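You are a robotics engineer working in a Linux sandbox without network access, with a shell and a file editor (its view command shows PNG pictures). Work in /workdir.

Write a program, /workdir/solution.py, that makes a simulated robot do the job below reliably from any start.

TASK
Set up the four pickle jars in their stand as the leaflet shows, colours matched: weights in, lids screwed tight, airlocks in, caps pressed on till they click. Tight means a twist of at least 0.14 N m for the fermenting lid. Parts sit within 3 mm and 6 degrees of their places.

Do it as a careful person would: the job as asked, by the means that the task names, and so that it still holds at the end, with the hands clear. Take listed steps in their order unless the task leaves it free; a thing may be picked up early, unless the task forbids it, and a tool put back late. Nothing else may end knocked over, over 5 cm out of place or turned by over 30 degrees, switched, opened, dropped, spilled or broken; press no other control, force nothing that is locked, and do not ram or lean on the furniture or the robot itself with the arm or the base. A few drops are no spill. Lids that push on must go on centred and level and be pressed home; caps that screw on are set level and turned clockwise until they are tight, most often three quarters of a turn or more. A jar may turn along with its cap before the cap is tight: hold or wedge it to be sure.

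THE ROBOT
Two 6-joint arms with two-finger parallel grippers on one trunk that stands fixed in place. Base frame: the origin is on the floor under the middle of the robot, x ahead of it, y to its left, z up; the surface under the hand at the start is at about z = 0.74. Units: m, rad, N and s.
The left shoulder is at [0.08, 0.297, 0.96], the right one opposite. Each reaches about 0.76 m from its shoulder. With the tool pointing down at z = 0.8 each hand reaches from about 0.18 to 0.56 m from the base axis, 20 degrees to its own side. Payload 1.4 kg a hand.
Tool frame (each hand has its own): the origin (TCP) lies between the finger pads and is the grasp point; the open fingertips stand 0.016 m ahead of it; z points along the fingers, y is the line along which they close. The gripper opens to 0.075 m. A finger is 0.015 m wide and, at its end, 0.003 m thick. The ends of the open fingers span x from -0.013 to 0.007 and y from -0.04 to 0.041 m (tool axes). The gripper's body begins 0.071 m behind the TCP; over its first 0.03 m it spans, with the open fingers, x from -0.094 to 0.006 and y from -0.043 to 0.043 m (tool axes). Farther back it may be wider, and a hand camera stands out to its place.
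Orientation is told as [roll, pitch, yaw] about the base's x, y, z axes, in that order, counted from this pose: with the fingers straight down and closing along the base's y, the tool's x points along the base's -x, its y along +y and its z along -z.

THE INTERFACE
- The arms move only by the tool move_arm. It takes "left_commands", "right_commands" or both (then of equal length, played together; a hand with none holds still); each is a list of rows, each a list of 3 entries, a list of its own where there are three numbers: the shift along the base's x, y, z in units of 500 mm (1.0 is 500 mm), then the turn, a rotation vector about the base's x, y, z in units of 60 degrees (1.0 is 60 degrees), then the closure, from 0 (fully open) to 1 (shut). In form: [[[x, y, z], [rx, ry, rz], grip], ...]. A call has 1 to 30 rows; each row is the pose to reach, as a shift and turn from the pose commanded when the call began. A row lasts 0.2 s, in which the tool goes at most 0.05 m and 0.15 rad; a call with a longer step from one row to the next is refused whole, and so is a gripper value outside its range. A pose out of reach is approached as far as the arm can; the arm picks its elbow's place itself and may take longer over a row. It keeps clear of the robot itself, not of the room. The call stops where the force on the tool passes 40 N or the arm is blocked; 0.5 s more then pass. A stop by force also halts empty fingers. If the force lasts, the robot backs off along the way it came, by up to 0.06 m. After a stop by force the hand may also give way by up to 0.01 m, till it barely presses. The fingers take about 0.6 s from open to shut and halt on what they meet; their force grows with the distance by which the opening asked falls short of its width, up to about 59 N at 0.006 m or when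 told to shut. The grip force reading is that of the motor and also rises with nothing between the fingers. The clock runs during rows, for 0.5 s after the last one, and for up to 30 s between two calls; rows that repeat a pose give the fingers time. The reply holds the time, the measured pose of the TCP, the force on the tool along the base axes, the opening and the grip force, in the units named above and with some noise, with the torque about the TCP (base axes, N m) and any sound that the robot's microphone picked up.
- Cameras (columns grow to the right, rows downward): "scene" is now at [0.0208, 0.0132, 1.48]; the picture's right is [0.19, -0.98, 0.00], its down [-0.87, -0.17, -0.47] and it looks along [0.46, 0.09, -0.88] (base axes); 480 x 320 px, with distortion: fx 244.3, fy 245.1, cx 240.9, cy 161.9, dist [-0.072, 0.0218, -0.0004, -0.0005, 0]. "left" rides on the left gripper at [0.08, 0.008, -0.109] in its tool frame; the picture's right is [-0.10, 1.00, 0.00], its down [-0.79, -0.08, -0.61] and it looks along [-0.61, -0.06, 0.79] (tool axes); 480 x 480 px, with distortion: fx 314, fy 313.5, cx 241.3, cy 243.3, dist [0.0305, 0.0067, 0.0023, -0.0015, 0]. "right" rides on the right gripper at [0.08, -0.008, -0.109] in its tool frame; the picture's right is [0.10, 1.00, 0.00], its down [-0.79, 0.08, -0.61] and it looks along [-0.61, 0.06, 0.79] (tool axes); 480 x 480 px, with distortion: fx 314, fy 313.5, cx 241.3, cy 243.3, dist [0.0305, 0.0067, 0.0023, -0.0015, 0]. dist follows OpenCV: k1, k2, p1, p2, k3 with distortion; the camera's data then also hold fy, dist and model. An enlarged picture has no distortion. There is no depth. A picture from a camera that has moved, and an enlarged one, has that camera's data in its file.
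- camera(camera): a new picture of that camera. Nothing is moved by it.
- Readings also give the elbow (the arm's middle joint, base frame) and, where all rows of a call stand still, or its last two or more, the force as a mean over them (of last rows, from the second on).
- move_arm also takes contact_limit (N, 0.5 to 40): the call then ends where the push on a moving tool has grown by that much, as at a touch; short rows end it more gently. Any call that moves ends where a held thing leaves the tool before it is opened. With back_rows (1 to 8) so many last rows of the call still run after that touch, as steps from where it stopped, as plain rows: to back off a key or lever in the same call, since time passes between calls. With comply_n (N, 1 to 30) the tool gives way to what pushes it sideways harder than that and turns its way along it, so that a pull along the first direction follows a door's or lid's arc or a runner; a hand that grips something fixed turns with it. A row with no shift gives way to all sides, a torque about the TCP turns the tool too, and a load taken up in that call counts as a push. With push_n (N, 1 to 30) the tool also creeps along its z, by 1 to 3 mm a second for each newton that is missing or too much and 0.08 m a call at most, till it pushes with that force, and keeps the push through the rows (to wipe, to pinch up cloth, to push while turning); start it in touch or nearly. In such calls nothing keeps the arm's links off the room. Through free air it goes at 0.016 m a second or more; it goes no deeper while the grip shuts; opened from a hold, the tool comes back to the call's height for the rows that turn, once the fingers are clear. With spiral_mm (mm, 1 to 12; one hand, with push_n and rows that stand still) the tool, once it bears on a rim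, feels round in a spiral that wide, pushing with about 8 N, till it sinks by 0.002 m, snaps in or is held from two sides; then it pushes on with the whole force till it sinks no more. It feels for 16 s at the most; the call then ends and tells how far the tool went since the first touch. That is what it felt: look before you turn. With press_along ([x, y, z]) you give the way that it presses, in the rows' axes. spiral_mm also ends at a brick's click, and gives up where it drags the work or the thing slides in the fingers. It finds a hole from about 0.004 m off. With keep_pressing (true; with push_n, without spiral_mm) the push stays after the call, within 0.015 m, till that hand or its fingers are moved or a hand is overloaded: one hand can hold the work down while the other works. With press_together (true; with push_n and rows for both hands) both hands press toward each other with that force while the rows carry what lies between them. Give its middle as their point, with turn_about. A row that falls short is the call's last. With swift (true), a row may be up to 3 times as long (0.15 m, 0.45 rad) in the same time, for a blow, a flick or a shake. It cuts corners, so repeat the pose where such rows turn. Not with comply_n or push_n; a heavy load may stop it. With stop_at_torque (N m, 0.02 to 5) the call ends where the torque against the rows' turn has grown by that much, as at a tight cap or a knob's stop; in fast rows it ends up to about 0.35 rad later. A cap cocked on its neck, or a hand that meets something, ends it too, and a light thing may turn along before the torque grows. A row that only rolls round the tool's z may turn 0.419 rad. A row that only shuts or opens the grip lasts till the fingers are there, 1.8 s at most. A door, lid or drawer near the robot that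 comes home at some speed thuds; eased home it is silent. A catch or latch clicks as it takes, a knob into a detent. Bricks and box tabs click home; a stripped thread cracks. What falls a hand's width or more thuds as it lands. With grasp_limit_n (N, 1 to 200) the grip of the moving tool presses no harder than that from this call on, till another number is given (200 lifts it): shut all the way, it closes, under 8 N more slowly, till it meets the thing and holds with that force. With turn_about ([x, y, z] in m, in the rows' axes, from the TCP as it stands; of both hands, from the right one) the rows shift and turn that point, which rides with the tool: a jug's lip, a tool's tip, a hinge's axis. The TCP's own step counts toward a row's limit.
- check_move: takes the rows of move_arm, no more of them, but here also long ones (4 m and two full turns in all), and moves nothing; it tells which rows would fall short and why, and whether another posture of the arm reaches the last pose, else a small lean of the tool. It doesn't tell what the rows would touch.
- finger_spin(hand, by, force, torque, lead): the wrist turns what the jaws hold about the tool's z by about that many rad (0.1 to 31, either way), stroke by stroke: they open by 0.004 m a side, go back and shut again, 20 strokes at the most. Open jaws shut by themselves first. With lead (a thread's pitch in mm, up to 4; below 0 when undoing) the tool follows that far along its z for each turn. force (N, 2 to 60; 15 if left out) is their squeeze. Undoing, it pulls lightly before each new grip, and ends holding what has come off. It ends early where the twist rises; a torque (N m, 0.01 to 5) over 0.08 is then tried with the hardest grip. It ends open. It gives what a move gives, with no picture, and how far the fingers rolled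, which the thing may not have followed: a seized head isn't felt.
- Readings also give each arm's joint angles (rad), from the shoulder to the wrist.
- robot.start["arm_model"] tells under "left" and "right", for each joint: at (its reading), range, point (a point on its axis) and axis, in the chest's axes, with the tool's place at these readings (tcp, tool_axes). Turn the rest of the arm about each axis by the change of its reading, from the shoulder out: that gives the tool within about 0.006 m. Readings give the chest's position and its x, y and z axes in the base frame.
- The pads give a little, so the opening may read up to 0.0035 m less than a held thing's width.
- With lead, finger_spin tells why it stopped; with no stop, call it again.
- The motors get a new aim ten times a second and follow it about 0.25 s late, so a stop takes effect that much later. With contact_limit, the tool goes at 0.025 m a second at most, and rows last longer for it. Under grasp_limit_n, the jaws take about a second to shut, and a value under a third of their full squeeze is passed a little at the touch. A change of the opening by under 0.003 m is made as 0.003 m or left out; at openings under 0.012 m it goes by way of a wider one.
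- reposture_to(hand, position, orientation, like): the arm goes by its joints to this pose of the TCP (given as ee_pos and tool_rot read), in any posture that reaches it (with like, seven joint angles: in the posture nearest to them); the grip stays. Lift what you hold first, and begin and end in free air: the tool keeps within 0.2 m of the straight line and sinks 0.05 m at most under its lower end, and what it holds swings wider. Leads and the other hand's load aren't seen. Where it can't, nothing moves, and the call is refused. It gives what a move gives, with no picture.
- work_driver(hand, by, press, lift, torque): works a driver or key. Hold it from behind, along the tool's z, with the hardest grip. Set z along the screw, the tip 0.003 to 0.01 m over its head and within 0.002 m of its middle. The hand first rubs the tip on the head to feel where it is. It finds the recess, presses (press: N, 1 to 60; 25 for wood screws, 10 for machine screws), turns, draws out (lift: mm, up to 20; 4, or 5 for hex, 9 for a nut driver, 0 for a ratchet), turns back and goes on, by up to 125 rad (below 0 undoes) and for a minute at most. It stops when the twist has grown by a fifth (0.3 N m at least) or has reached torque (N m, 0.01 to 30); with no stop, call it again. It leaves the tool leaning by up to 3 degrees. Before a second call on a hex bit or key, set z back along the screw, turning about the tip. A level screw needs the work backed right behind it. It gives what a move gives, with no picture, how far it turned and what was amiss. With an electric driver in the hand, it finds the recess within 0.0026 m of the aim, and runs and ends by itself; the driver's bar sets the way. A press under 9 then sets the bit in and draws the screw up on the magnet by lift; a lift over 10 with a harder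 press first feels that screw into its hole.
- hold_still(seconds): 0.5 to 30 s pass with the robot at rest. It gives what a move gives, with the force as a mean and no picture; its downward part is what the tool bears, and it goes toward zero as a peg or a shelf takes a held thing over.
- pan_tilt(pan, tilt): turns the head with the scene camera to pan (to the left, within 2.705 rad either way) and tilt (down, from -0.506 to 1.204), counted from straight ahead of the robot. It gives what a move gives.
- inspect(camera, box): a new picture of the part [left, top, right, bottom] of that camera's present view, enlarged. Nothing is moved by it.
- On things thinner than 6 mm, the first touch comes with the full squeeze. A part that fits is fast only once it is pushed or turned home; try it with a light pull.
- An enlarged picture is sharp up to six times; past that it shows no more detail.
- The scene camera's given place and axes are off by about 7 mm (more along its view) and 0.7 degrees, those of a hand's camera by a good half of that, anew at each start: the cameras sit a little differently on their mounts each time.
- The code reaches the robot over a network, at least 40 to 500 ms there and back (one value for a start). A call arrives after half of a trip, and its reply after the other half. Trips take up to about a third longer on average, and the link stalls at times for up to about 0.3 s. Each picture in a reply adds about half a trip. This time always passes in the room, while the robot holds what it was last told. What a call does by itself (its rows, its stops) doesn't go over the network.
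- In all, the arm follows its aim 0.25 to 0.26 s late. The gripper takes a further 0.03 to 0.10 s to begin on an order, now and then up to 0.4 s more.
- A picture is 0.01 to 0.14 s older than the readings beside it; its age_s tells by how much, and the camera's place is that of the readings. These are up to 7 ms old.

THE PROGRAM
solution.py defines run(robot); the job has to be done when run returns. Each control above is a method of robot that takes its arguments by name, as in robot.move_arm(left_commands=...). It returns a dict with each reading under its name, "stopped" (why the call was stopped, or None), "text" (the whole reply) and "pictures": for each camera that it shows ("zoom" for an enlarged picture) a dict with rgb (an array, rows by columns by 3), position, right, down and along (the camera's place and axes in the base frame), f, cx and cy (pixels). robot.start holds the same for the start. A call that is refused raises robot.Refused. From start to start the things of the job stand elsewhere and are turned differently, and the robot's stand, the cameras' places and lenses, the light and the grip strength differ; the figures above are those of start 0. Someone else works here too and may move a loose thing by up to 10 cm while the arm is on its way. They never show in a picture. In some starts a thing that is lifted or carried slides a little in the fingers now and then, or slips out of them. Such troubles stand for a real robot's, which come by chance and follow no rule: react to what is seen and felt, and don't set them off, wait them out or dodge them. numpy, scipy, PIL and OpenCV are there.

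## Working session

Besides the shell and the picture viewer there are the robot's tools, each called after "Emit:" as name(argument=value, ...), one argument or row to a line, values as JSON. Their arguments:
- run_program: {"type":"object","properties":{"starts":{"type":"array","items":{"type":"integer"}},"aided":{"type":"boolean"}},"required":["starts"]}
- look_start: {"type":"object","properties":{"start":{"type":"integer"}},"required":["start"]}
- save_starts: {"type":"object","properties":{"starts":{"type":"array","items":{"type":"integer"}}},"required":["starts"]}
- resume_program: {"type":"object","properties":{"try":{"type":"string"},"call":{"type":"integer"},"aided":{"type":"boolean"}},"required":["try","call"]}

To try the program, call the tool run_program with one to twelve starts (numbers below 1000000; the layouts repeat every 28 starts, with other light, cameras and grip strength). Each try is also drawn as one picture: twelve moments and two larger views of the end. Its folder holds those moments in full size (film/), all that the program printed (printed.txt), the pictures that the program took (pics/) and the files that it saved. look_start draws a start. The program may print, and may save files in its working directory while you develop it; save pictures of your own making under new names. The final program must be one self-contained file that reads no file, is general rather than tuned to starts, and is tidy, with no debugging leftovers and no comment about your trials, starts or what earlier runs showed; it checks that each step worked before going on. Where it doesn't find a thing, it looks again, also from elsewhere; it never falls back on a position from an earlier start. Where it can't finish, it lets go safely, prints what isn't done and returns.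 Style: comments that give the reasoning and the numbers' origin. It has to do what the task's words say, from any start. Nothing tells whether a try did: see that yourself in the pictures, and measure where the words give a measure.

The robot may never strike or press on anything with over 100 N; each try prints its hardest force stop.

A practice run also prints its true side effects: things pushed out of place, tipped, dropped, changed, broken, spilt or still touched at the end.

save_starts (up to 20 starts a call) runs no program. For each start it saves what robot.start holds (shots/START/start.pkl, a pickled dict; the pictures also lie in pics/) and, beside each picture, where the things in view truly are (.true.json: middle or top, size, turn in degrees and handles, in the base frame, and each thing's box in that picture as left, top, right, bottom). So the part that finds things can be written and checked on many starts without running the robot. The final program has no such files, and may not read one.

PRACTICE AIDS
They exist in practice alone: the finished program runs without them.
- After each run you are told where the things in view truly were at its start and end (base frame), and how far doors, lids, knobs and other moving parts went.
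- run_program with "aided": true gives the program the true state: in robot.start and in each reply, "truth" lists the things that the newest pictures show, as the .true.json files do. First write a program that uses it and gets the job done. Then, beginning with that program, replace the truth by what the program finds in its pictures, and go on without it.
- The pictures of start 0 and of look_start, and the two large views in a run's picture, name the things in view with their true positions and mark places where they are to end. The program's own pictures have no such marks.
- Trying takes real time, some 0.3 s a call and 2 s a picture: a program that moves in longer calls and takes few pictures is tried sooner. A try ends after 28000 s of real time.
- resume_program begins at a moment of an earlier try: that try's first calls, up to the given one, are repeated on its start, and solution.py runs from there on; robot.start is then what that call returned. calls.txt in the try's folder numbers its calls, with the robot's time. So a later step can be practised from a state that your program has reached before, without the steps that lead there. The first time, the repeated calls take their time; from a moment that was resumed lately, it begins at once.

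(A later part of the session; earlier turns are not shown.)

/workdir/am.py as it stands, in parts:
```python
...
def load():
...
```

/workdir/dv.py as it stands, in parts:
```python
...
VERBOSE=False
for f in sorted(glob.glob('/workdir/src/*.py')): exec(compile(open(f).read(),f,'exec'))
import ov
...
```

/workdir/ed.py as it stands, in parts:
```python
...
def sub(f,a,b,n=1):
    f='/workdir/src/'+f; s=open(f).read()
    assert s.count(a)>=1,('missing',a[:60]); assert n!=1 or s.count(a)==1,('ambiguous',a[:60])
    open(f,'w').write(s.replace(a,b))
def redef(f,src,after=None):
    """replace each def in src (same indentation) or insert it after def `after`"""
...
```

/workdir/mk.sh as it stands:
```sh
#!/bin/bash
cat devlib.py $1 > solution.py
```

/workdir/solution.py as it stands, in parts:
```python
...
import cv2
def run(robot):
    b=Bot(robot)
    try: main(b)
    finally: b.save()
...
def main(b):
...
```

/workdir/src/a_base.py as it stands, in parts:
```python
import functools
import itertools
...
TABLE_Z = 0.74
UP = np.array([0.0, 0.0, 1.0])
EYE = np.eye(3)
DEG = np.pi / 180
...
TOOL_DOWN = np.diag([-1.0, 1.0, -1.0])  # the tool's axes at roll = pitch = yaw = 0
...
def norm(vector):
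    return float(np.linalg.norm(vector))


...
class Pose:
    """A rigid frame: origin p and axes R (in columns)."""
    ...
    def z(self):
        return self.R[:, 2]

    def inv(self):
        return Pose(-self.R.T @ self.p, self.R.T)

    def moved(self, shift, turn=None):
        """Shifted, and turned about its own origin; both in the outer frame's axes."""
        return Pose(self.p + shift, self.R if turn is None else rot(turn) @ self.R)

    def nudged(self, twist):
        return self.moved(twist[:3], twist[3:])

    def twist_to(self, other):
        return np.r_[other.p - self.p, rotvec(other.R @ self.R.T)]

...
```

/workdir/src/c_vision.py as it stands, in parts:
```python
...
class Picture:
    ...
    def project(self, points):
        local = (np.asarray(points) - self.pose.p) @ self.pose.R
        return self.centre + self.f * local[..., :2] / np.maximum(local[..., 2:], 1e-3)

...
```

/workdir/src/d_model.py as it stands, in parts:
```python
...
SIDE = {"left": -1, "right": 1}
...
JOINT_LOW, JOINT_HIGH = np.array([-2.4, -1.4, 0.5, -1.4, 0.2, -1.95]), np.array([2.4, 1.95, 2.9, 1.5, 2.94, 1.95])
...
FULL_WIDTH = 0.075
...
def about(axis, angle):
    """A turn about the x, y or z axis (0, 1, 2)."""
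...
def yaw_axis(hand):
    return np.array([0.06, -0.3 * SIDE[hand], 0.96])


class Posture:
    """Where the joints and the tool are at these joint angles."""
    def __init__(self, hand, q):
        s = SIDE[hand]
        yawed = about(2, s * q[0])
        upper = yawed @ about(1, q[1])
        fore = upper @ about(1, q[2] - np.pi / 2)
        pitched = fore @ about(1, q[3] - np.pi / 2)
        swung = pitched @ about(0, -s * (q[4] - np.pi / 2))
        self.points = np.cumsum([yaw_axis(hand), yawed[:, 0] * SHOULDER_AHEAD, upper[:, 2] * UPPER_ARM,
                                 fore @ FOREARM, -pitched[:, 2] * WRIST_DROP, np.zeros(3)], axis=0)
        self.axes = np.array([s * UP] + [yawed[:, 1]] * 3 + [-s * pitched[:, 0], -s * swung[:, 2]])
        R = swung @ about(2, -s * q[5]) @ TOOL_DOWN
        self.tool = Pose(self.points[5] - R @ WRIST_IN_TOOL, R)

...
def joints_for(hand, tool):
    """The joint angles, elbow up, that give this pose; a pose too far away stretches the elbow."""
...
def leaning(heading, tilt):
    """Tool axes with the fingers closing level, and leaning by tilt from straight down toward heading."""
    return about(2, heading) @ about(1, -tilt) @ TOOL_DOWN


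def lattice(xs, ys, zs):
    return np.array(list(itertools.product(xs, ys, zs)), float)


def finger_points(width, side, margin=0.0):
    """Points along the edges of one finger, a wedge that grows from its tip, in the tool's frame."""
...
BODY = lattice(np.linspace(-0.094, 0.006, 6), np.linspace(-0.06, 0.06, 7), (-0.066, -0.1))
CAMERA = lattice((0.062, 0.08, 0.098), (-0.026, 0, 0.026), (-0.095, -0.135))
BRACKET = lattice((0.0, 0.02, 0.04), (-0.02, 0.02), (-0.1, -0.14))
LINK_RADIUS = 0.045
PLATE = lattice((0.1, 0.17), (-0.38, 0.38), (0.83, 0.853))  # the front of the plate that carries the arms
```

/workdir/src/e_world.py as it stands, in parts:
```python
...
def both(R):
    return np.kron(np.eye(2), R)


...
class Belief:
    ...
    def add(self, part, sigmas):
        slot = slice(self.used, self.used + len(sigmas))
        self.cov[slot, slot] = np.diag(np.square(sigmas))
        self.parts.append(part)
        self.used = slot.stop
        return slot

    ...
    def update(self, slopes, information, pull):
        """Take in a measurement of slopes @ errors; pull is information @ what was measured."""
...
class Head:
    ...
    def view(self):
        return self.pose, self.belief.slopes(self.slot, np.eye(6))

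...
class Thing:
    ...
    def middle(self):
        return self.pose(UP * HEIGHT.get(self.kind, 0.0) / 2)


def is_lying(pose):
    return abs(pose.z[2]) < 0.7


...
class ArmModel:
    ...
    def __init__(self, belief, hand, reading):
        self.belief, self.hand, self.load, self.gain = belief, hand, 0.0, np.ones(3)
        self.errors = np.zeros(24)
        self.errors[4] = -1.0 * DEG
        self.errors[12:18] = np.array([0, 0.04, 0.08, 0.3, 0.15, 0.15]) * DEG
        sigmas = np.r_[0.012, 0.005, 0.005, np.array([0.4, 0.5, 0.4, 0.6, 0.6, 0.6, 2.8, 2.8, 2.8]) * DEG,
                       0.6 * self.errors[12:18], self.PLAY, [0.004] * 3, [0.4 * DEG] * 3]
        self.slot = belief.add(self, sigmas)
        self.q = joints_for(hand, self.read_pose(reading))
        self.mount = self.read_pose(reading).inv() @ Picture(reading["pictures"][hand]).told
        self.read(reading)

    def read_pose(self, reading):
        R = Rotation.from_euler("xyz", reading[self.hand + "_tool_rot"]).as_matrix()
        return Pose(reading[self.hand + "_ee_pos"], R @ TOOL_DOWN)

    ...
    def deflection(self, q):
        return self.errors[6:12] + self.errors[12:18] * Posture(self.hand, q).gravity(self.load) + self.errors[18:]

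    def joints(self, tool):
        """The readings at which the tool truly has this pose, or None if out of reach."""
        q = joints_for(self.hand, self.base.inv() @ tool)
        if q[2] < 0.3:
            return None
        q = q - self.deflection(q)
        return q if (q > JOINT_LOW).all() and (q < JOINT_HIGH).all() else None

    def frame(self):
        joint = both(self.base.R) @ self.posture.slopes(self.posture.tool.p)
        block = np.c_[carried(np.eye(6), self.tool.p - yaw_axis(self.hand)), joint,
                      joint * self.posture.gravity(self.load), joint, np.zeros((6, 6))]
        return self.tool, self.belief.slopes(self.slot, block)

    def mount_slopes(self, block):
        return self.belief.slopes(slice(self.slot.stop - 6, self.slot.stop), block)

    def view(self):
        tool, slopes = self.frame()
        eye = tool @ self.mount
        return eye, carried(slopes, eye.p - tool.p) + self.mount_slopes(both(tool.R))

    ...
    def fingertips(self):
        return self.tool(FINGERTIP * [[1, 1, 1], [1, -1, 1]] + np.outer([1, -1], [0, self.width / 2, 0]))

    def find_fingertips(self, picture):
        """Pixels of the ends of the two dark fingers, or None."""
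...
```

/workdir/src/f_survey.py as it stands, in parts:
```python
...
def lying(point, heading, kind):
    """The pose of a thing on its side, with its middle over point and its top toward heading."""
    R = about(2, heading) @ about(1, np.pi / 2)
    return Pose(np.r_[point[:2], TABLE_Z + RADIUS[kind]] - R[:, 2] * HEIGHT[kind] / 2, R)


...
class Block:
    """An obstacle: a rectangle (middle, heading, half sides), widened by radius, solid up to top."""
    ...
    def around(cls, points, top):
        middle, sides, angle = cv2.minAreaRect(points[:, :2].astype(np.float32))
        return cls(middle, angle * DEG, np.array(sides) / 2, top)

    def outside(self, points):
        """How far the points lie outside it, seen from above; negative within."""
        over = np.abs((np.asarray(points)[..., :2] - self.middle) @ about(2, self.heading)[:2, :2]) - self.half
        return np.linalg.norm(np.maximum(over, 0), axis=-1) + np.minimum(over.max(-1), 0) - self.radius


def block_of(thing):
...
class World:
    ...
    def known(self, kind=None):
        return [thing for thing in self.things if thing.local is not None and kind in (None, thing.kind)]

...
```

```bash
cd /workdir; python3 - <<'E'
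from ed import *
redef('e_world.py','''
    def joints(self, tool):
        """The readings at which the tool truly has this pose."""
        q = joints_for(self.hand, self.base.inv() @ tool)
        return q - self.deflection(q)

    def posture_for(self, tool):
        """The arm's posture with the tool at this pose, or None if it is out of reach."""
        q = joints_for(self.hand, self.base.inv() @ tool)
        read = q - self.errors[6:12]
        if q[2] > JOINT_LOW[2] - 0.03 and (read > JOINT_LOW).all() and (read < JOINT_HIGH).all():
            return Posture(self.hand, q)
        return None
''',after='joints')
sub('d_model.py','        s = SIDE[hand]\n        yawed','        self.q, s = q, SIDE[hand]\n        yawed')
redef('e_world.py','''
    def calibrate_mount(self, picture):
        """The open fingertips tie the camera to the fingers, once three pictures agree on where they show."""
        pixels = self.find_fingertips(picture) if self.tips is not None and self.width > 0.0735 else None
        if pixels is None:
            return
        self.tips.append(pixels)
        alike = [each for each in self.tips if np.abs(each - pixels).max() < 1.2]
        if len(alike) < 3:
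            return
        self.tips = None
        for _ in range(2):  # twice, since the first correction is too large to be linear
            eye = picture.pose = self.view()[0]
            tips = self.fingertips()
            expected = picture.project(tips)
            block = np.zeros((4, 6))
            for i, twist in enumerate(1e-4 * both(self.tool.R).T):
                picture.pose = eye.nudged(twist)
                block[:, i] = (picture.project(tips) - expected).ravel() / 1e-4
            self.belief.update(self.mount_slopes(block), np.eye(4), (np.mean(alike, axis=0) - expected).ravel())
''')
sub('e_world.py','        self.errors = np.zeros(24)\n','        self.errors, self.tips = np.zeros(24), []\n')
E
cat > src/g_control.py <<'E'


# ------------------------------------------------------------------------------------------------
# Moving an arm. Its joints are soft springs with friction, so each command is the wanted angle,
# plus the lag that friction will cause, plus the wind-up that gives a wanted force.
# ------------------------------------------------------------------------------------------------

STIFFNESS = np.array([80.0, 80, 80, 10, 10, 10])  # N m per rad, from pressing on the table
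SCATTER = np.array([1.5, 2.5, 3, 2.5, 2, 2]) * 1e-3  # rad: how exactly a joint stops, once it slips
SUBSETS = [list(some) for count in range(1, 7) for some in itertools.combinations(range(6), count)]


class Mishap(Exception):
    """A step did not go as planned; the job looks again and goes on from what it finds."""


class Arm(ArmModel):
    def __init__(self, world, hand, reading):
        super().__init__(world.belief, hand, reading)
        self.world, self.aim, self.aim_known = world, self.read_pose(reading), True
        self.command, self.closure, self.held, self.sounds = self.q, 0.0, None, ""
        self.point = np.zeros(3)  # where, in the tool's frame, loads and pushes act
        self.way = np.zeros(6)  # from -1 to 1: which way each joint is leaning on its friction
        self.lag = np.tile([0.004, 0.014, 0.007, 0.006, 0.003, 0.003], (2, 1))  # going back, going on

    def send(self, commands, **options):
        """Play these joint commands, a row each, with more rows where a step would be too long."""
        poses, last = [], self.aim
        for command in commands:
            step = last.twist_to(Posture(self.hand, command).tool)
            parts = int(max(norm(step[:3]) / 0.042, norm(step[3:]) / 0.13)) + 1
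            poses += [last.nudged(step * (i + 1) / parts) for i in range(parts)]
            last = poses[-1]
        self.command = commands[-1]
        for first in range(0, len(poses), 30):
            twists = [self.aim.twist_to(pose) for pose in poses[first:first + 30]]
            rows = [[list(twist[:3] / 0.5), list(twist[3:] / (60 * DEG)), self.closure] for twist in twists]
            reply = self.world.robot.move_arm(**{self.hand + "_commands": rows}, **options)
            self.world.read(reply)
            self.aim = self.aim.nudged(twists[-1])
            self.sounds += " ".join(str(reply[key]) for key in reply if "sound" in key or "hear" in key)
            if reply["stopped"] or "out of reach" in reply["text"]:
                trace("STOP", reply["text"][-300:])
                self.aim, self.command, self.aim_known = self.read_pose(reply), self.q, False
                self.way[:] = 0
                raise Mishap(f"the {self.hand} arm was stopped: {reply['stopped'] or 'out of reach'}")

    def wind_up(self, q, push):
        """What the joints need beyond q to bear the load, and to push down with so many newtons."""
        posture = Posture(self.hand, q)
        return posture.slopes(posture.tool(self.point))[2] * (self.load - push) / STIFFNESS

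    def drive(self, path, push=0.0, free=True, rest=1):
        """Go through these joint readings. In free air, where the arm ends tells its lags."""
        commands, last = [], self.q
        for q, force in zip(path, np.broadcast_to(push, len(path))):
            self.way = np.clip(self.way + (q - last) / 0.002, -1, 1)
            commands.append(q + self.way * np.where(self.way > 0, self.lag[1], self.lag[0]) + self.wind_up(q, force))
            last = q
        self.send(commands + commands[-1:] * rest)
        if free:
            for joint in np.flatnonzero(np.abs(self.way) > 0.99):
                side = int(self.way[joint] > 0)
                short = (last[joint] - self.q[joint]) * self.way[joint]
                self.lag[side, joint] = np.clip(self.lag[side, joint] + 0.6 * short, -0.01, 0.04)
        trace("  drive", self.hand, len(path), "short", np.round((last - self.q) * 1e3, 1), "way", self.way.round(0), "F", self.force, self.torque, "w", self.width)

    def follow(self, tools, **options):
        self.drive([self.joints(tool) for tool in tools], **options)

    def glide(self, goal, pace=0.012, **options):
        """A short, straight move of the tool, slower at both ends."""
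        start = self.tool
        twist = start.twist_to(goal)
        self.follow([start.nudged(twist * part) for part in eased(max(norm(twist[:3]) / pace, norm(twist[3:]) / 0.08))],
                    **options)

    def shift(self, by, **options):
        self.glide(self.tool.moved(by), **options)

    def settle(self, local, goal, across, upright=0.0015):
        """Bring a frame that rides with the tool (local) to goal, within across (m) sideways.

        A joint that slips stops a little anywhere, so only those are moved that gain more than they add."""
        scale = 1 / np.array([across, across, upright, 0.8 * DEG, 0.8 * DEG, 3 * DEG])
        for _ in range(6):
            now = self.tool @ local
            error = scale * now.twist_to(goal)
            if norm(error) < 1.3:
                break
            slopes = scale[:, None] * self.posture.slopes(self.base.inv()(now.p))
            best, least = None, error @ error
            for some in SUBSETS:
                step = np.zeros(6)
                step[some] = np.linalg.lstsq(slopes[:, some], error, rcond=None)[0]
                cost = norm(error - slopes @ step) ** 2 + norm(slopes[:, some] * SCATTER[some]) ** 2 + step @ step / 0.05 ** 2
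                if cost < least:
                    best, least = step, cost
            if best is None:
                break
            self.way = np.sign(best)
            self.drive([self.q + best])
        trace("  settled", np.round((self.tool @ local).twist_to(goal) * ([1e3] * 3 + [57] * 3), 1))

    def press(self, force, rows=3, start=0.0):
        """Push straight down from where the tool is, rising from start to force (N) over so many rows."""
        self.way[:] = 0
        self.drive([self.q] * rows, push=np.linspace(start, force, rows + 1)[1:], free=False)

    def open_to(self, width):
        self.closure = float(np.clip(1 - width / FULL_WIDTH, 0, 1))
        self.send([self.command] * 3)

    def grip(self, force):
        self.closure = 1.0
        self.send([self.command] * 7, grasp_limit_n=force)

    def find_aim(self):
        """After a stop, the commanded pose is known only roughly; a move by joints sets it anew."""
        if not self.aim_known:
            self.aim = Posture(self.hand, self.q).tool
            angles = Rotation.from_matrix(self.aim.R @ TOOL_DOWN).as_euler("xyz")
            self.world.read(self.world.robot.reposture_to(hand=self.hand, position=list(self.aim.p), orientation=list(angles)))
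            self.aim_known = True


def eased(steps):
    """Shares of a way, about that many, closer together at both ends."""
    count = int(np.ceil(steps * 1.3 + 0.5))
    part = np.arange(1, count + 1) / count
    return part - 0.6 * np.sin(2 * np.pi * part) / (2 * np.pi) * (count > 2)
E
cat > src/h_plan.py <<'E'


# ------------------------------------------------------------------------------------------------
# Planning: which hand takes a thing and how, by way of which free places, and along which path.
# ------------------------------------------------------------------------------------------------

# height: of the grip on the thing; depth: from the fingertip back to the grip; width: what is
# gripped; opening: of the fingers round it; force: of the grip (N); load: the thing's weight (N).
Hold = collections.namedtuple("Hold", "height depth width opening force load tilts")
HOLD = {"jar": Hold(0.070, 0.016, 0.056, 0.075, 30, 1.5, range(10, 71, 10)),
        "weight": Hold(0.017, 0.007, 0.014, 0.032, 20, 0.3, range(10, 56, 5)),
        "lid": Hold(0.0095, 0.008, 0.060, 0.075, 30, 0.1, range(10, 56, 5)),
        "airlock": Hold(0.060, 0.012, 0.030, 0.048, 12, 0.1, range(10, 76, 5)),
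        "cap": Hold(0.008, 0.007, 0.036, 0.052, 12, 0.0, range(10, 56, 5))}
HEADINGS = sorted(np.arange(-105, 106, 15) * DEG, key=abs)  # of the lean, from straight away from the shoulder
NEAR, WIDE = 0.004, 0.015  # m kept from other things: at a grasp, and on the way
REGRASP = 3.0  # the cost of setting a thing down on the way, against that of awkward poses


class Room:
    """All that a hand must keep clear of, but for the things that it is working on."""

    def __init__(self, world, without=()):
        table = world.table
        corners = table.middle + (lattice((-1, 1), (-1, 1), [0])[:, :2] * table.half) @ about(2, table.heading)[:2, :2].T
        walls = [Block((0.5, np.sort(corners[:, 1])[1] - 1.025), 0, (2, 1), 3.0),
                 Block((np.sort(corners[:, 0])[2] + 1.0, 0), 0, (1, 2), 3.0)]
        self.blocks = [block_of(thing) for thing in world.known() if thing.holder is None and thing not in without]
        self.blocks += [*filter(None, (world.leaflet, world.rack)), Block.around(PLATE, PLATE[:, 2].max()), *walls]
        self.middle, self.half, self.top, self.radius, heading = (
            np.array([getattr(block, name) for block in self.blocks]) for name in ("middle", "half", "top", "radius", "heading"))
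        self.cos, self.sin = np.cos(heading), np.sin(heading)

    def distances(self, points):
        x, y = points[:, :1] - self.middle[:, 0], points[:, 1:2] - self.middle[:, 1]
        u, v = np.abs(x * self.cos + y * self.sin) - self.half[:, 0], np.abs(y * self.cos - x * self.sin) - self.half[:, 1]
        flat = np.hypot(np.maximum(u, 0), np.maximum(v, 0)) + np.minimum(np.maximum(u, v), 0) - self.radius
        over = points[:, 2:] - self.top
        return (np.hypot(np.maximum(flat, 0), np.maximum(over, 0)) + np.minimum(np.maximum(flat, over), 0)).min(1)

    def clearance(self, arm, tool, width, load=np.zeros((0, 3))):
        """How far the hand, and the points of its load, stay from all else; -1 if out of reach."""
        posture = arm.posture_for(tool)
        if posture is None:
            return -1.0
        links = np.vstack([arm.base(posture.points[2:5]), tool([-0.044, 0, -0.12])])
        bulk = tool(np.vstack([BODY, CAMERA, BRACKET]))
        distances = self.distances(np.vstack([links, bulk, tool(np.vstack([fingers(round(width, 3)), load]))]))
        return min(distances[:4].min() - LINK_RADIUS, distances[4:].min(), bulk[:, 2].min() - TABLE_Z)


@functools.lru_cache(None)
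def fingers(width):
    return np.vstack([finger_points(width, side) for side in (1, -1)])


class Grasp:
    """A hand's hold on a round thing. The fingers close square to its axis and lean from it by tilt."""

    def __init__(self, arm, kind, tilt):
        self.arm, self.kind, self.tilt, self.hold = arm, kind, tilt, HOLD[kind]
        self.point = np.array([0.004, 0, 0.016]) + self.hold.depth * np.array([-0.3, 0, -0.95])  # up the finger's middle

    def __repr__(self):
        return f"{self.arm.hand} {self.tilt / DEG:.0f}"

    def tool(self, pose, heading):
        R = (pose.R if is_lying(pose) else EYE) @ leaning(heading, self.tilt)
        return Pose(pose(UP * self.hold.height) - R @ self.point, R)

    def rise(self, pose):
        """How far above the grasp the fingertips pass over the thing, with 12 mm to spare."""
        top = RADIUS[self.kind] if is_lying(pose) else HEIGHT[self.kind] - self.hold.height
        return top + self.hold.depth + 0.012

    def best(self, room, pose):
        """The cost and the tool's pose of the best way to have this hold on a thing at pose."""
        offset = pose.p - yaw_axis(self.arm.hand)
        away = np.arctan2(offset[1], offset[0])
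        best = np.inf, None
        for turn in [0.0] if is_lying(pose) else HEADINGS:
            heading = np.pi * (self.tilt < 0) if is_lying(pose) else away + turn
            tool = self.tool(pose, heading)
            # Least awkward: the wrist right over the grip (at 10 degrees), and little sway in it.
            cost = ((np.arccos(-tool.z[2]) - 10 * DEG) / (50 * DEG)) ** 2 + (turn / (70 * DEG)) ** 2
            if cost > best[0]:
                break
            gap = min(room.clearance(self.arm, tool, self.hold.opening), 0.03)
            if gap > NEAR and room.clearance(self.arm, tool.moved(UP * self.rise(pose)), self.hold.opening) > NEAR:
                cost += (0.007 / gap) ** 2 + (0.3 / (self.arm.posture_for(tool).q[2] - 0.2)) ** 2
                best = min(best, (cost, tool), key=lambda each: each[0])
        return best


def polar(arm, tool):
    """A tool's pose as distance, bearing and height about the arm's yaw axis, and three angles."""
    offset = tool.p - yaw_axis(arm.hand)
    bearing = np.arctan2(offset[1], offset[0])
    angles = Rotation.from_matrix(about(2, -bearing) @ tool.R @ TOOL_DOWN).as_euler("ZXY")
    return np.r_[norm(offset[:2]), bearing, tool.p[2], angles]


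def from_polar(arm, values):
    out, bearing, height, heading, roll, pitch = values
    return Pose(yaw_axis(arm.hand) * [1, 1, 0] + about(2, bearing) @ [out, 0, height],
                about(2, bearing + heading) @ about(0, roll) @ about(1, pitch) @ TOOL_DOWN)


def find_path(room, arm, start, goal, width, load):
    """Tool poses, a row each: up, round the yaw axis (which keeps a load upright) and down. Or None."""
    def steps(a, b, pace):
        return max(norm(np.r_[b[0] - a[0], (b[1] - a[1]) * max(a[0], b[0]), b[2] - a[2]]) / pace,
                   norm(b[3:] - a[3:] + [b[1] - a[1], 0, 0]) / (3 * pace))

    def clear(a, b, least):
        count = int(steps(a, b, 0.012)) + 2
        return all(room.clearance(arm, from_polar(arm, a + part * (b - a)), width, load) > least
                   for part in np.linspace(0, 1, count)[:0:-1])

    first, last = polar(arm, start), polar(arm, goal)
    margins = [min(WIDE, max(room.clearance(arm, tool, width, load), 0.0) - 0.003) for tool in (start, goal)]
    options = itertools.product(min(first[2], last[2]) + np.arange(0.01, 0.33, 0.03), (0, 0.04, 0.1, 0.2), (0, 0.04, 0.1, 0.2))
    for height, *pulls in sorted(options, key=lambda option: option[0] + option[1] + option[2]):
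        over = [np.r_[max(end[0] - pull, min(end[0], 0.25)), end[1], max(end[2], height), end[3:]]
                for end, pull in zip((first, last), pulls)]
        if clear(first, over[0], margins[0]) and clear(last, over[1], margins[1]) and clear(*over, WIDE - 0.0031):
            corners = [first, *over, last]
            return [from_polar(arm, a + part * (b - a)) for a, b in zip(corners, corners[1:]) if steps(a, b, 1) > 1e-4
                    for part in eased(steps(a, b, 0.03))]
    return None


# One carry: the tool's pose at each end, where the thing is to be then, and whether that is its place.
Leg = collections.namedtuple("Leg", "cost grasp pick put pose final")


class Planner:
    def __init__(self, world):
        self.world = world

    def grasps(self, kind, on_side):
        """A thing on its side is gripped across its axis, so the lean from that axis takes other values."""
        tilts = set(HOLD[kind].tilts) | (set(range(-135, 136, 15)) - {0, 15, -15} if on_side else set())
        return [Grasp(arm, kind, tilt * DEG) for arm in self.world.arms.values() for tilt in sorted(tilts)]

    def choices(self, grasps, room, pose):
        found = {grasp: grasp.best(room, pose) for grasp in grasps}
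        return {grasp: each for grasp, each in found.items() if each[1] is not None}

    def free_places(self, thing, room):
        """Poses on bare table, well apart, the roomiest and handiest first."""
        points = lattice(np.arange(0.26, 0.66, 0.015), np.arange(-0.45, 0.46, 0.015), [TABLE_Z])
        size = HEIGHT[thing.kind] / 2 if is_lying(thing.pose) else RADIUS[thing.kind]
        gaps = np.minimum(room.distances(points), -self.world.table.outside(points)) - size
        merit = np.minimum(gaps, 0.06) - 0.1 * np.linalg.norm(points[:, :2] - (0.36, 0), axis=1)
        places = []
        for point in points[[i for i in np.argsort(-merit) if gaps[i] > 0.018]]:
            if len(places) < 14 and all(norm(point - other) > 0.055 for other in places):
                places.append(point)
        poses = [Pose(point) for point in places]
        if is_lying(thing.pose):
            poses += [lying(point, heading, thing.kind) for point in places[:6] for heading in np.arange(0, 360, 45) * DEG]
        return poses

    def direct(self, starts, ends, goal):
        return [Leg(starts[grasp][0] + cost, grasp, starts[grasp][1], tool, goal, True)
                for grasp, (cost, tool) in ends.items() if grasp in starts]

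    def indirect(self, thing, grasps, starts, ends):
        """First legs of the ways that set the thing down once or twice."""
        room = Room(self.world, [thing])
        places = [(pose, self.choices(grasps, room, pose)) for pose in self.free_places(thing, room)]
        onward = {grasp: cost for grasp, (cost, _) in ends.items()}  # with this grasp, what is left to pay
        legs = []
        for _ in range(2):
            later = dict(onward)
            for pose, holds in places:
                rest = REGRASP + min((cost + onward.get(grasp, np.inf) for grasp, (cost, _) in holds.items()), default=np.inf)
                for grasp, (cost, tool) in holds.items():
                    later[grasp] = min(later.get(grasp, np.inf), cost + rest)
                    if grasp in starts and rest < np.inf:
                        legs.append(Leg(starts[grasp][0] + cost + rest, grasp, starts[grasp][1], tool, pose, False))
            if legs:
                break
            onward = later
        return legs
E
cat > dev.py <<'E'


# ---- development harness ----
import pickle, io, base64, zlib, time, traceback
np.set_printoptions(precision=4, suppress=True, linewidth=220)
TRACE = []
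class Logged:
    def __init__(s, robot, n=0):
        s.r, s.n, s.log, s.start, s.Refused = robot, n, [], robot.start, robot.Refused
        Logged.me = s; s.keep('start', {}, robot.start)
    def keep(s, name, k, r):
        d = {a: b for a, b in r.items() if a != 'pictures'}
        d['pictures'] = {c: {a: b for a, b in p.items() if a != 'rgb'} for c, p in r.get('pictures', {}).items()}
        if name in ('camera', 'inspect'):
            cv2.imwrite('p%04d.jpg' % s.n, list(r['pictures'].values())[0]['rgb'][..., ::-1], [1, 95])
        s.log.append((s.n, name, k, d))
    def __getattr__(s, name):
        def call(**k):
            r = getattr(s.r, name)(**k); s.n += 1; s.keep(name, k, r); return r
        return call
def trace(*a):
    TRACE.append('%d ' % Logged.me.n + ' '.join(str(x) for x in a))
class Pk(pickle.Pickler):
    def persistent_id(s, o):
        if isinstance(o, Logged): return 'ROBOT'
        if isinstance(o, type) and globals().get(o.__name__) is o and o.__module__ == Pose.__module__: return o.__name__
class Un(pickle.Unpickler):
    def persistent_load(s, i): return Logged.me if i == 'ROBOT' else globals()[i]
STATES = {}
def snapshot(job):
    b = io.BytesIO(); cov = job.world.belief.cov; Pk(b).dump(job); STATES[Logged.me.n] = zlib.compress(b.getvalue()); trace('SNAP')
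def restore(text): return Un(io.BytesIO(zlib.decompress(base64.b64decode(text)))).load()
def harness(robot, main, n=0):
    r = Logged(robot, n)
    try: main(r)
    except Exception: trace(traceback.format_exc()); print(traceback.format_exc()[-600:])
    finally:
        pickle.dump(r.log, open('log.pkl', 'wb')); pickle.dump(STATES, open('states.pkl', 'wb')); open('trace.txt', 'w').write('\n'.join(TRACE) + '\n')
E
cat > mk.py <<'E'
"""mk.py final | mk.py exp.py [run call]  (exp.py defines main(robot); with run+call, STATE holds the snapshot)"""
import sys,glob,re,pickle,base64
s=''.join(open(f).read() for f in sorted(glob.glob('/workdir/src/*.py')))
if sys.argv[1]=='final':
    s=re.sub(r'^ *(trace|snapshot)\(.*\n','',s,flags=re.M)
else:
    s=s.replace('\ndef run(robot):','\ndef run_job(robot):')+open('dev.py').read()+open(sys.argv[1]).read(); n=0
    if len(sys.argv)>2:
        n=int(sys.argv[3]); s+='\nSTATE=%r\n'%base64.b64encode(pickle.load(open(f'runs/{sys.argv[2]}/states.pkl','rb'))[n]).decode()
    s+=f'\ndef run(robot): harness(robot,main,{n})\n'
compile(s,'solution.py','exec'); open('/workdir/solution.py','w').write(s)
E
sed -i 's/^import functools/import collections\nimport functools/' src/a_base.py
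```

```text
(no output)
```

```bash
cd /workdir && ls && wc -l src/*
```

```text
am.py
am2.py
am3.py
ba.py
dev.py
devlib.py
dv.py
e1.py
e2.py
e3.py
e4.py
ed.py
fr.py
kin.py
mk.py
mk.sh
mont.py
ov.py
pics
rect.py
runs
shots
solution.py
src
start0
t1.py
t2.py
t3.py
t4.py
t5.py
tmp
ts.py
   74 src/a_base.py
  155 src/b_shapes.py
  171 src/c_vision.py
  102 src/d_model.py
  258 src/e_world.py
  328 src/f_survey.py
  131 src/g_control.py
  186 src/h_plan.py
 1405 total
```

```bash
cd /workdir && cat src/a_base.py src/b_shapes.py
```

```text
import collections
import functools
import itertools

import cv2
import numpy as np
from scipy.spatial.transform import Rotation

TABLE_Z = 0.74
UP = np.array([0.0, 0.0, 1.0])
EYE = np.eye(3)
DEG = np.pi / 180
COLOURS = ("green", "red", "yellow", "purple")  # the stand's labels, in their order
TOOL_DOWN = np.diag([-1.0, 1.0, -1.0])  # the tool's axes at roll = pitch = yaw = 0


def rot(vector):
    return Rotation.from_rotvec(vector).as_matrix()


def rotvec(matrix):
    return Rotation.from_matrix(matrix).as_rotvec()


def norm(vector):
    return float(np.linalg.norm(vector))


def unit(vectors):
    return vectors / (np.linalg.norm(vectors, axis=-1, keepdims=True) + 1e-12)


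def skew(v):
    return np.array([[0, -v[2], v[1]], [v[2], 0, -v[0]], [-v[1], v[0], 0.0]])


def swing(a, b):
    """The smallest turn (a rotation vector) that takes direction a to direction b."""
    axis = np.cross(a, b)
    return unit(axis) * np.arctan2(norm(axis), a @ b)


class Pose:
    """A rigid frame: origin p and axes R (in columns)."""

    def __init__(self, p=(0, 0, 0), R=EYE):
        self.p, self.R = np.array(p, float), np.array(R, float)

    def __matmul__(self, other):
        return Pose(self.p + self.R @ other.p, self.R @ other.R)

    def __call__(self, points):
        return np.asarray(points) @ self.R.T + self.p

    @property
    def z(self):
        return self.R[:, 2]

    def inv(self):
        return Pose(-self.R.T @ self.p, self.R.T)

    def moved(self, shift, turn=None):
        """Shifted, and turned about its own origin; both in the outer frame's axes."""
        return Pose(self.p + shift, self.R if turn is None else rot(turn) @ self.R)

    def nudged(self, twist):
        return self.moved(twist[:3], twist[3:])

    def twist_to(self, other):
        return np.r_[other.p - self.p, rotvec(other.R @ self.R.T)]

    def turned_about(self, point, turn):
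        R = rot(turn)
        return Pose(point + R @ (self.p - point), R @ self.R)


# ------------------------------------------------------------------------------------------------
# What the things look like. Sizes are measured in enlarged pictures; a thing's frame has its
# origin in the middle of its foot and z along its axis.
# ------------------------------------------------------------------------------------------------

PAINT = {"green": (48, 158, 72), "red": (215, 40, 40), "yellow": (245, 215, 70),
         "purple": (120, 50, 190), "orange": (245, 140, 55), "table": (100, 140, 185),
         "wood": (230, 175, 110), "clay": (228, 208, 178), "black": (38, 38, 42),
         "white": (235, 238, 240), "ring": (45, 85, 150), "wall": (225, 228, 230)}
PICKLE = {"green": (190, 212, 150), "red": (225, 170, 178), "yellow": (228, 155, 85),
          "purple": (130, 58, 105)}
SHADE = 0.68  # walls look about this much darker than tops

HEIGHT = {"jar": 0.095, "weight": 0.023, "lid": 0.026, "airlock": 0.074, "cap": 0.013}
RADIUS = {"jar": 0.028, "weight": 0.0215, "lid": 0.030, "airlock": 0.015, "cap": 0.018}

STAND_LOW, STAND_HIGH = np.array([-0.185, -0.056, 0.003]), np.array([0.185, 0.042, 0.0261])
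POCKET_X = dict(zip(COLOURS, (-0.135, -0.045, 0.045, 0.135)))
POCKET_R = 0.0291
LABEL_Y, LABEL_HALF = -0.0435, (0.027, 0.008)


@functools.lru_cache(None)
def solids(kind, colour):
    """A round thing as cone frusta: (lower radius, upper radius, lower z, upper z, wall colour,
    end colour or None for a sleeve, how much it hides)."""
    def bevelled(r, z0, z1, paint):
        paint = np.array(paint, float)
        return [(r, r, z0, z1 - 0.0008, SHADE * paint, paint, 1), (r, r - 0.0008, z1 - 0.0008, z1, paint, paint, 1)]

    if kind == "jar":  # the glass hardly shows; the pickles and the band do
        pickle = np.array(PICKLE[colour], float)
        return [(0.0245, 0.0249, 0.0015, 0.0697, 0.5 * pickle + (15, 35, 40), pickle, 1),
                (0.0281, 0.0281, 0.0298, 0.0536, 0.8 * np.array(PAINT[colour]), None, 1)]
    if kind == "weight":
        clay = np.array(PAINT["clay"], float)
        return [(0.0216, 0.0216, 0.001, 0.0085, SHADE * clay, clay, 1)] + bevelled(0.007, 0.0085, 0.023, clay)
    if kind == "lid":
        return bevelled(0.030, 0.0, 0.016, PAINT[colour]) + bevelled(0.0102, 0.016, 0.026, PAINT["black"])
    if kind == "cap":
        return bevelled(0.018, 0.0003, 0.0129, PAINT["orange"])
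    white = np.array(PAINT["white"], float)  # an airlock: stem, inner bell, blue ring, clear shell
    return [(0.0044, 0.0044, 0.0004, 0.0116, 0.65 * white, 0.65 * white, 1),
            (0.0095, 0.0095, 0.032, 0.060, 0.85 * white, white, 1),
            (0.015, 0.015, 0.0444, 0.0457, np.array(PAINT["ring"], float), None, 1),
            (0.009, 0.0149, 0.0116, 0.0234, 0.9 * white, None, 0.35),
            (0.0149, 0.0148, 0.0234, 0.0736, 0.9 * white, white, 0.35)]


def outline(kind, colour, eye, spacing):
    """Points, tangents (own frame) along all that may show as an edge from eye."""
    points, tangents, tags = [], [], []

    def line(a, b, tag):
        a, b = np.array(a, float), np.array(b, float)
        n = max(1, round(norm(b - a) / spacing))
        points.append(a + (np.arange(n)[:, None] + 0.5) / n * (b - a))
        tangents.append(np.tile(unit(b - a), (n, 1)))
        tags.append(np.tile(tag, (n, 1)))

    def ring(x, r, z, tag):
        n = max(8, round(2 * np.pi * r / spacing))
        c, s = np.cos(np.arange(n) * 2 * np.pi / n), np.sin(np.arange(n) * 2 * np.pi / n)
        points.append(np.c_[x + r * c, r * s, np.full(n, z)])
        tangents.append(np.c_[-s, c, np.zeros(n)])
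        tags.append(np.tile(tag, (n, 1)))

    def rectangle(x0, y0, x1, y1, z, tag):
        corners = [(x0, y0, z), (x1, y0, z), (x1, y1, z), (x0, y1, z)]
        for i in range(4):
            line(corners[i - 1], corners[i], (tag, i))

    if kind == "stand":
        top = STAND_HIGH[2]
        rectangle(*STAND_LOW[:2], *STAND_HIGH[:2], top, 0)
        for x in POCKET_X.values():
            rectangle(x - LABEL_HALF[0], LABEL_Y - LABEL_HALF[1], x + LABEL_HALF[0], LABEL_Y + LABEL_HALF[1], top, 1)
            ring(x, POCKET_R, top, (2, 0))
    else:
        for i, (r0, r1, z0, z1, *_) in enumerate(solids(kind, colour)):
            ring(0, r0, z0, (i, 0))
            ring(0, r1, z1, (i, 1))
            # A wall's silhouette lies where the plane through the eye touches it.
            reach = (r0 + (r1 - r0) * (eye[2] - z0) / (z1 - z0)) / (norm(eye[:2]) + 1e-9)
            if abs(reach) < 1 and z1 - z0 > 0.003:
                for a in np.arctan2(eye[1], eye[0]) + np.array([-1, 1]) * np.arccos(reach):
                    line((r0 * np.cos(a), r0 * np.sin(a), z0), (r1 * np.cos(a), r1 * np.sin(a), z1), (i, 2))
    return np.vstack(points), np.vstack(tangents), np.vstack(tags)


def hit_frustum(o, d, r0, r1, z0, z1, closed):
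    """Distances at which the rays o + t d first meet a frustum, and whether at an end."""
    k = (r1 - r0) / (z1 - z0)
    rho = r0 + k * (o[2] - z0)
    a = d[:, 0] ** 2 + d[:, 1] ** 2 - (k * d[:, 2]) ** 2
    b = o[0] * d[:, 0] + o[1] * d[:, 1] - k * d[:, 2] * rho
    disc = b * b - a * (o[0] ** 2 + o[1] ** 2 - rho ** 2)
    t = (-b - np.sqrt(np.abs(disc))) / (a + 1e-15)
    z = o[2] + t * d[:, 2]
    t = np.where((disc > 0) & (t > 0) & (z >= z0) & (z <= z1), t, np.inf)
    at_end = np.zeros(len(d), bool)
    if closed and not z0 < o[2] < z1:
        r, z = (r1, z1) if o[2] > z1 else (r0, z0)
        te = (z - o[2]) / (d[:, 2] + 1e-15)
        at_end = (te > 0) & ((o[0] + te * d[:, 0]) ** 2 + (o[1] + te * d[:, 1]) ** 2 < r * r)
        t = np.where(at_end, te, t)
    return t, at_end


def hit_box(o, d, low, high):
    t0, t1 = (low - o) / (d + 1e-15), (high - o) / (d + 1e-15)
    enter, leave = np.minimum(t0, t1).max(1), np.maximum(t0, t1).min(1)
    return np.where((enter < leave) & (enter > 0), enter, np.inf)


def stand_colours(points):
    colours = np.tile(np.array(PAINT["wood"], float), (len(points), 1))
    on_top = points[:, 2] > STAND_HIGH[2] - 1e-6
    for colour, x in POCKET_X.items():
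        label = (np.abs(points[:, 0] - x) < LABEL_HALF[0]) & (np.abs(points[:, 1] - LABEL_Y) < LABEL_HALF[1])
        colours[label & on_top] = PAINT[colour]
        colours[np.hypot(points[:, 0] - x, points[:, 1]) < POCKET_R] *= 0.8
    colours[~on_top] *= SHADE
    return colours


def cast(eye, rays, scene, behind=PAINT["table"]):
    """Distance and colour of what each ray meets. scene: a list of (kind, colour, pose)."""
    depth = np.full(len(rays), np.inf)
    seen = np.zeros((len(rays), 3)) + behind
    veils = []
    for kind, colour, pose in scene:
        o, d = (eye - pose.p) @ pose.R, rays @ pose.R
        if kind == "stand":
            t = hit_box(o, d, STAND_LOW, STAND_HIGH)
            near = t < depth
            depth[near], seen[near] = t[near], stand_colours(o + t[near, None] * d[near])
            continue
        middle = UP * HEIGHT[kind] / 2 - o
        if (middle @ middle - (d @ middle) ** 2).min() > RADIUS[kind] ** 2 + HEIGHT[kind] ** 2 / 4:
            continue
        for r0, r1, z0, z1, wall, end, hides in solids(kind, colour):
            t, at_end = hit_frustum(o, d, r0, r1, z0, z1, end is not None)
            paint = np.where(at_end[:, None], wall if end is None else end, wall)
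            if hides < 1:
                veils.append((t, paint, hides))
            else:
                near = t < depth
                depth[near], seen[near] = t[near], paint[near]
    for t, paint, hides in veils:
        near = t < depth - 2e-4
        seen[near] += hides * (paint[near] - seen[near])
    return depth, seen
```

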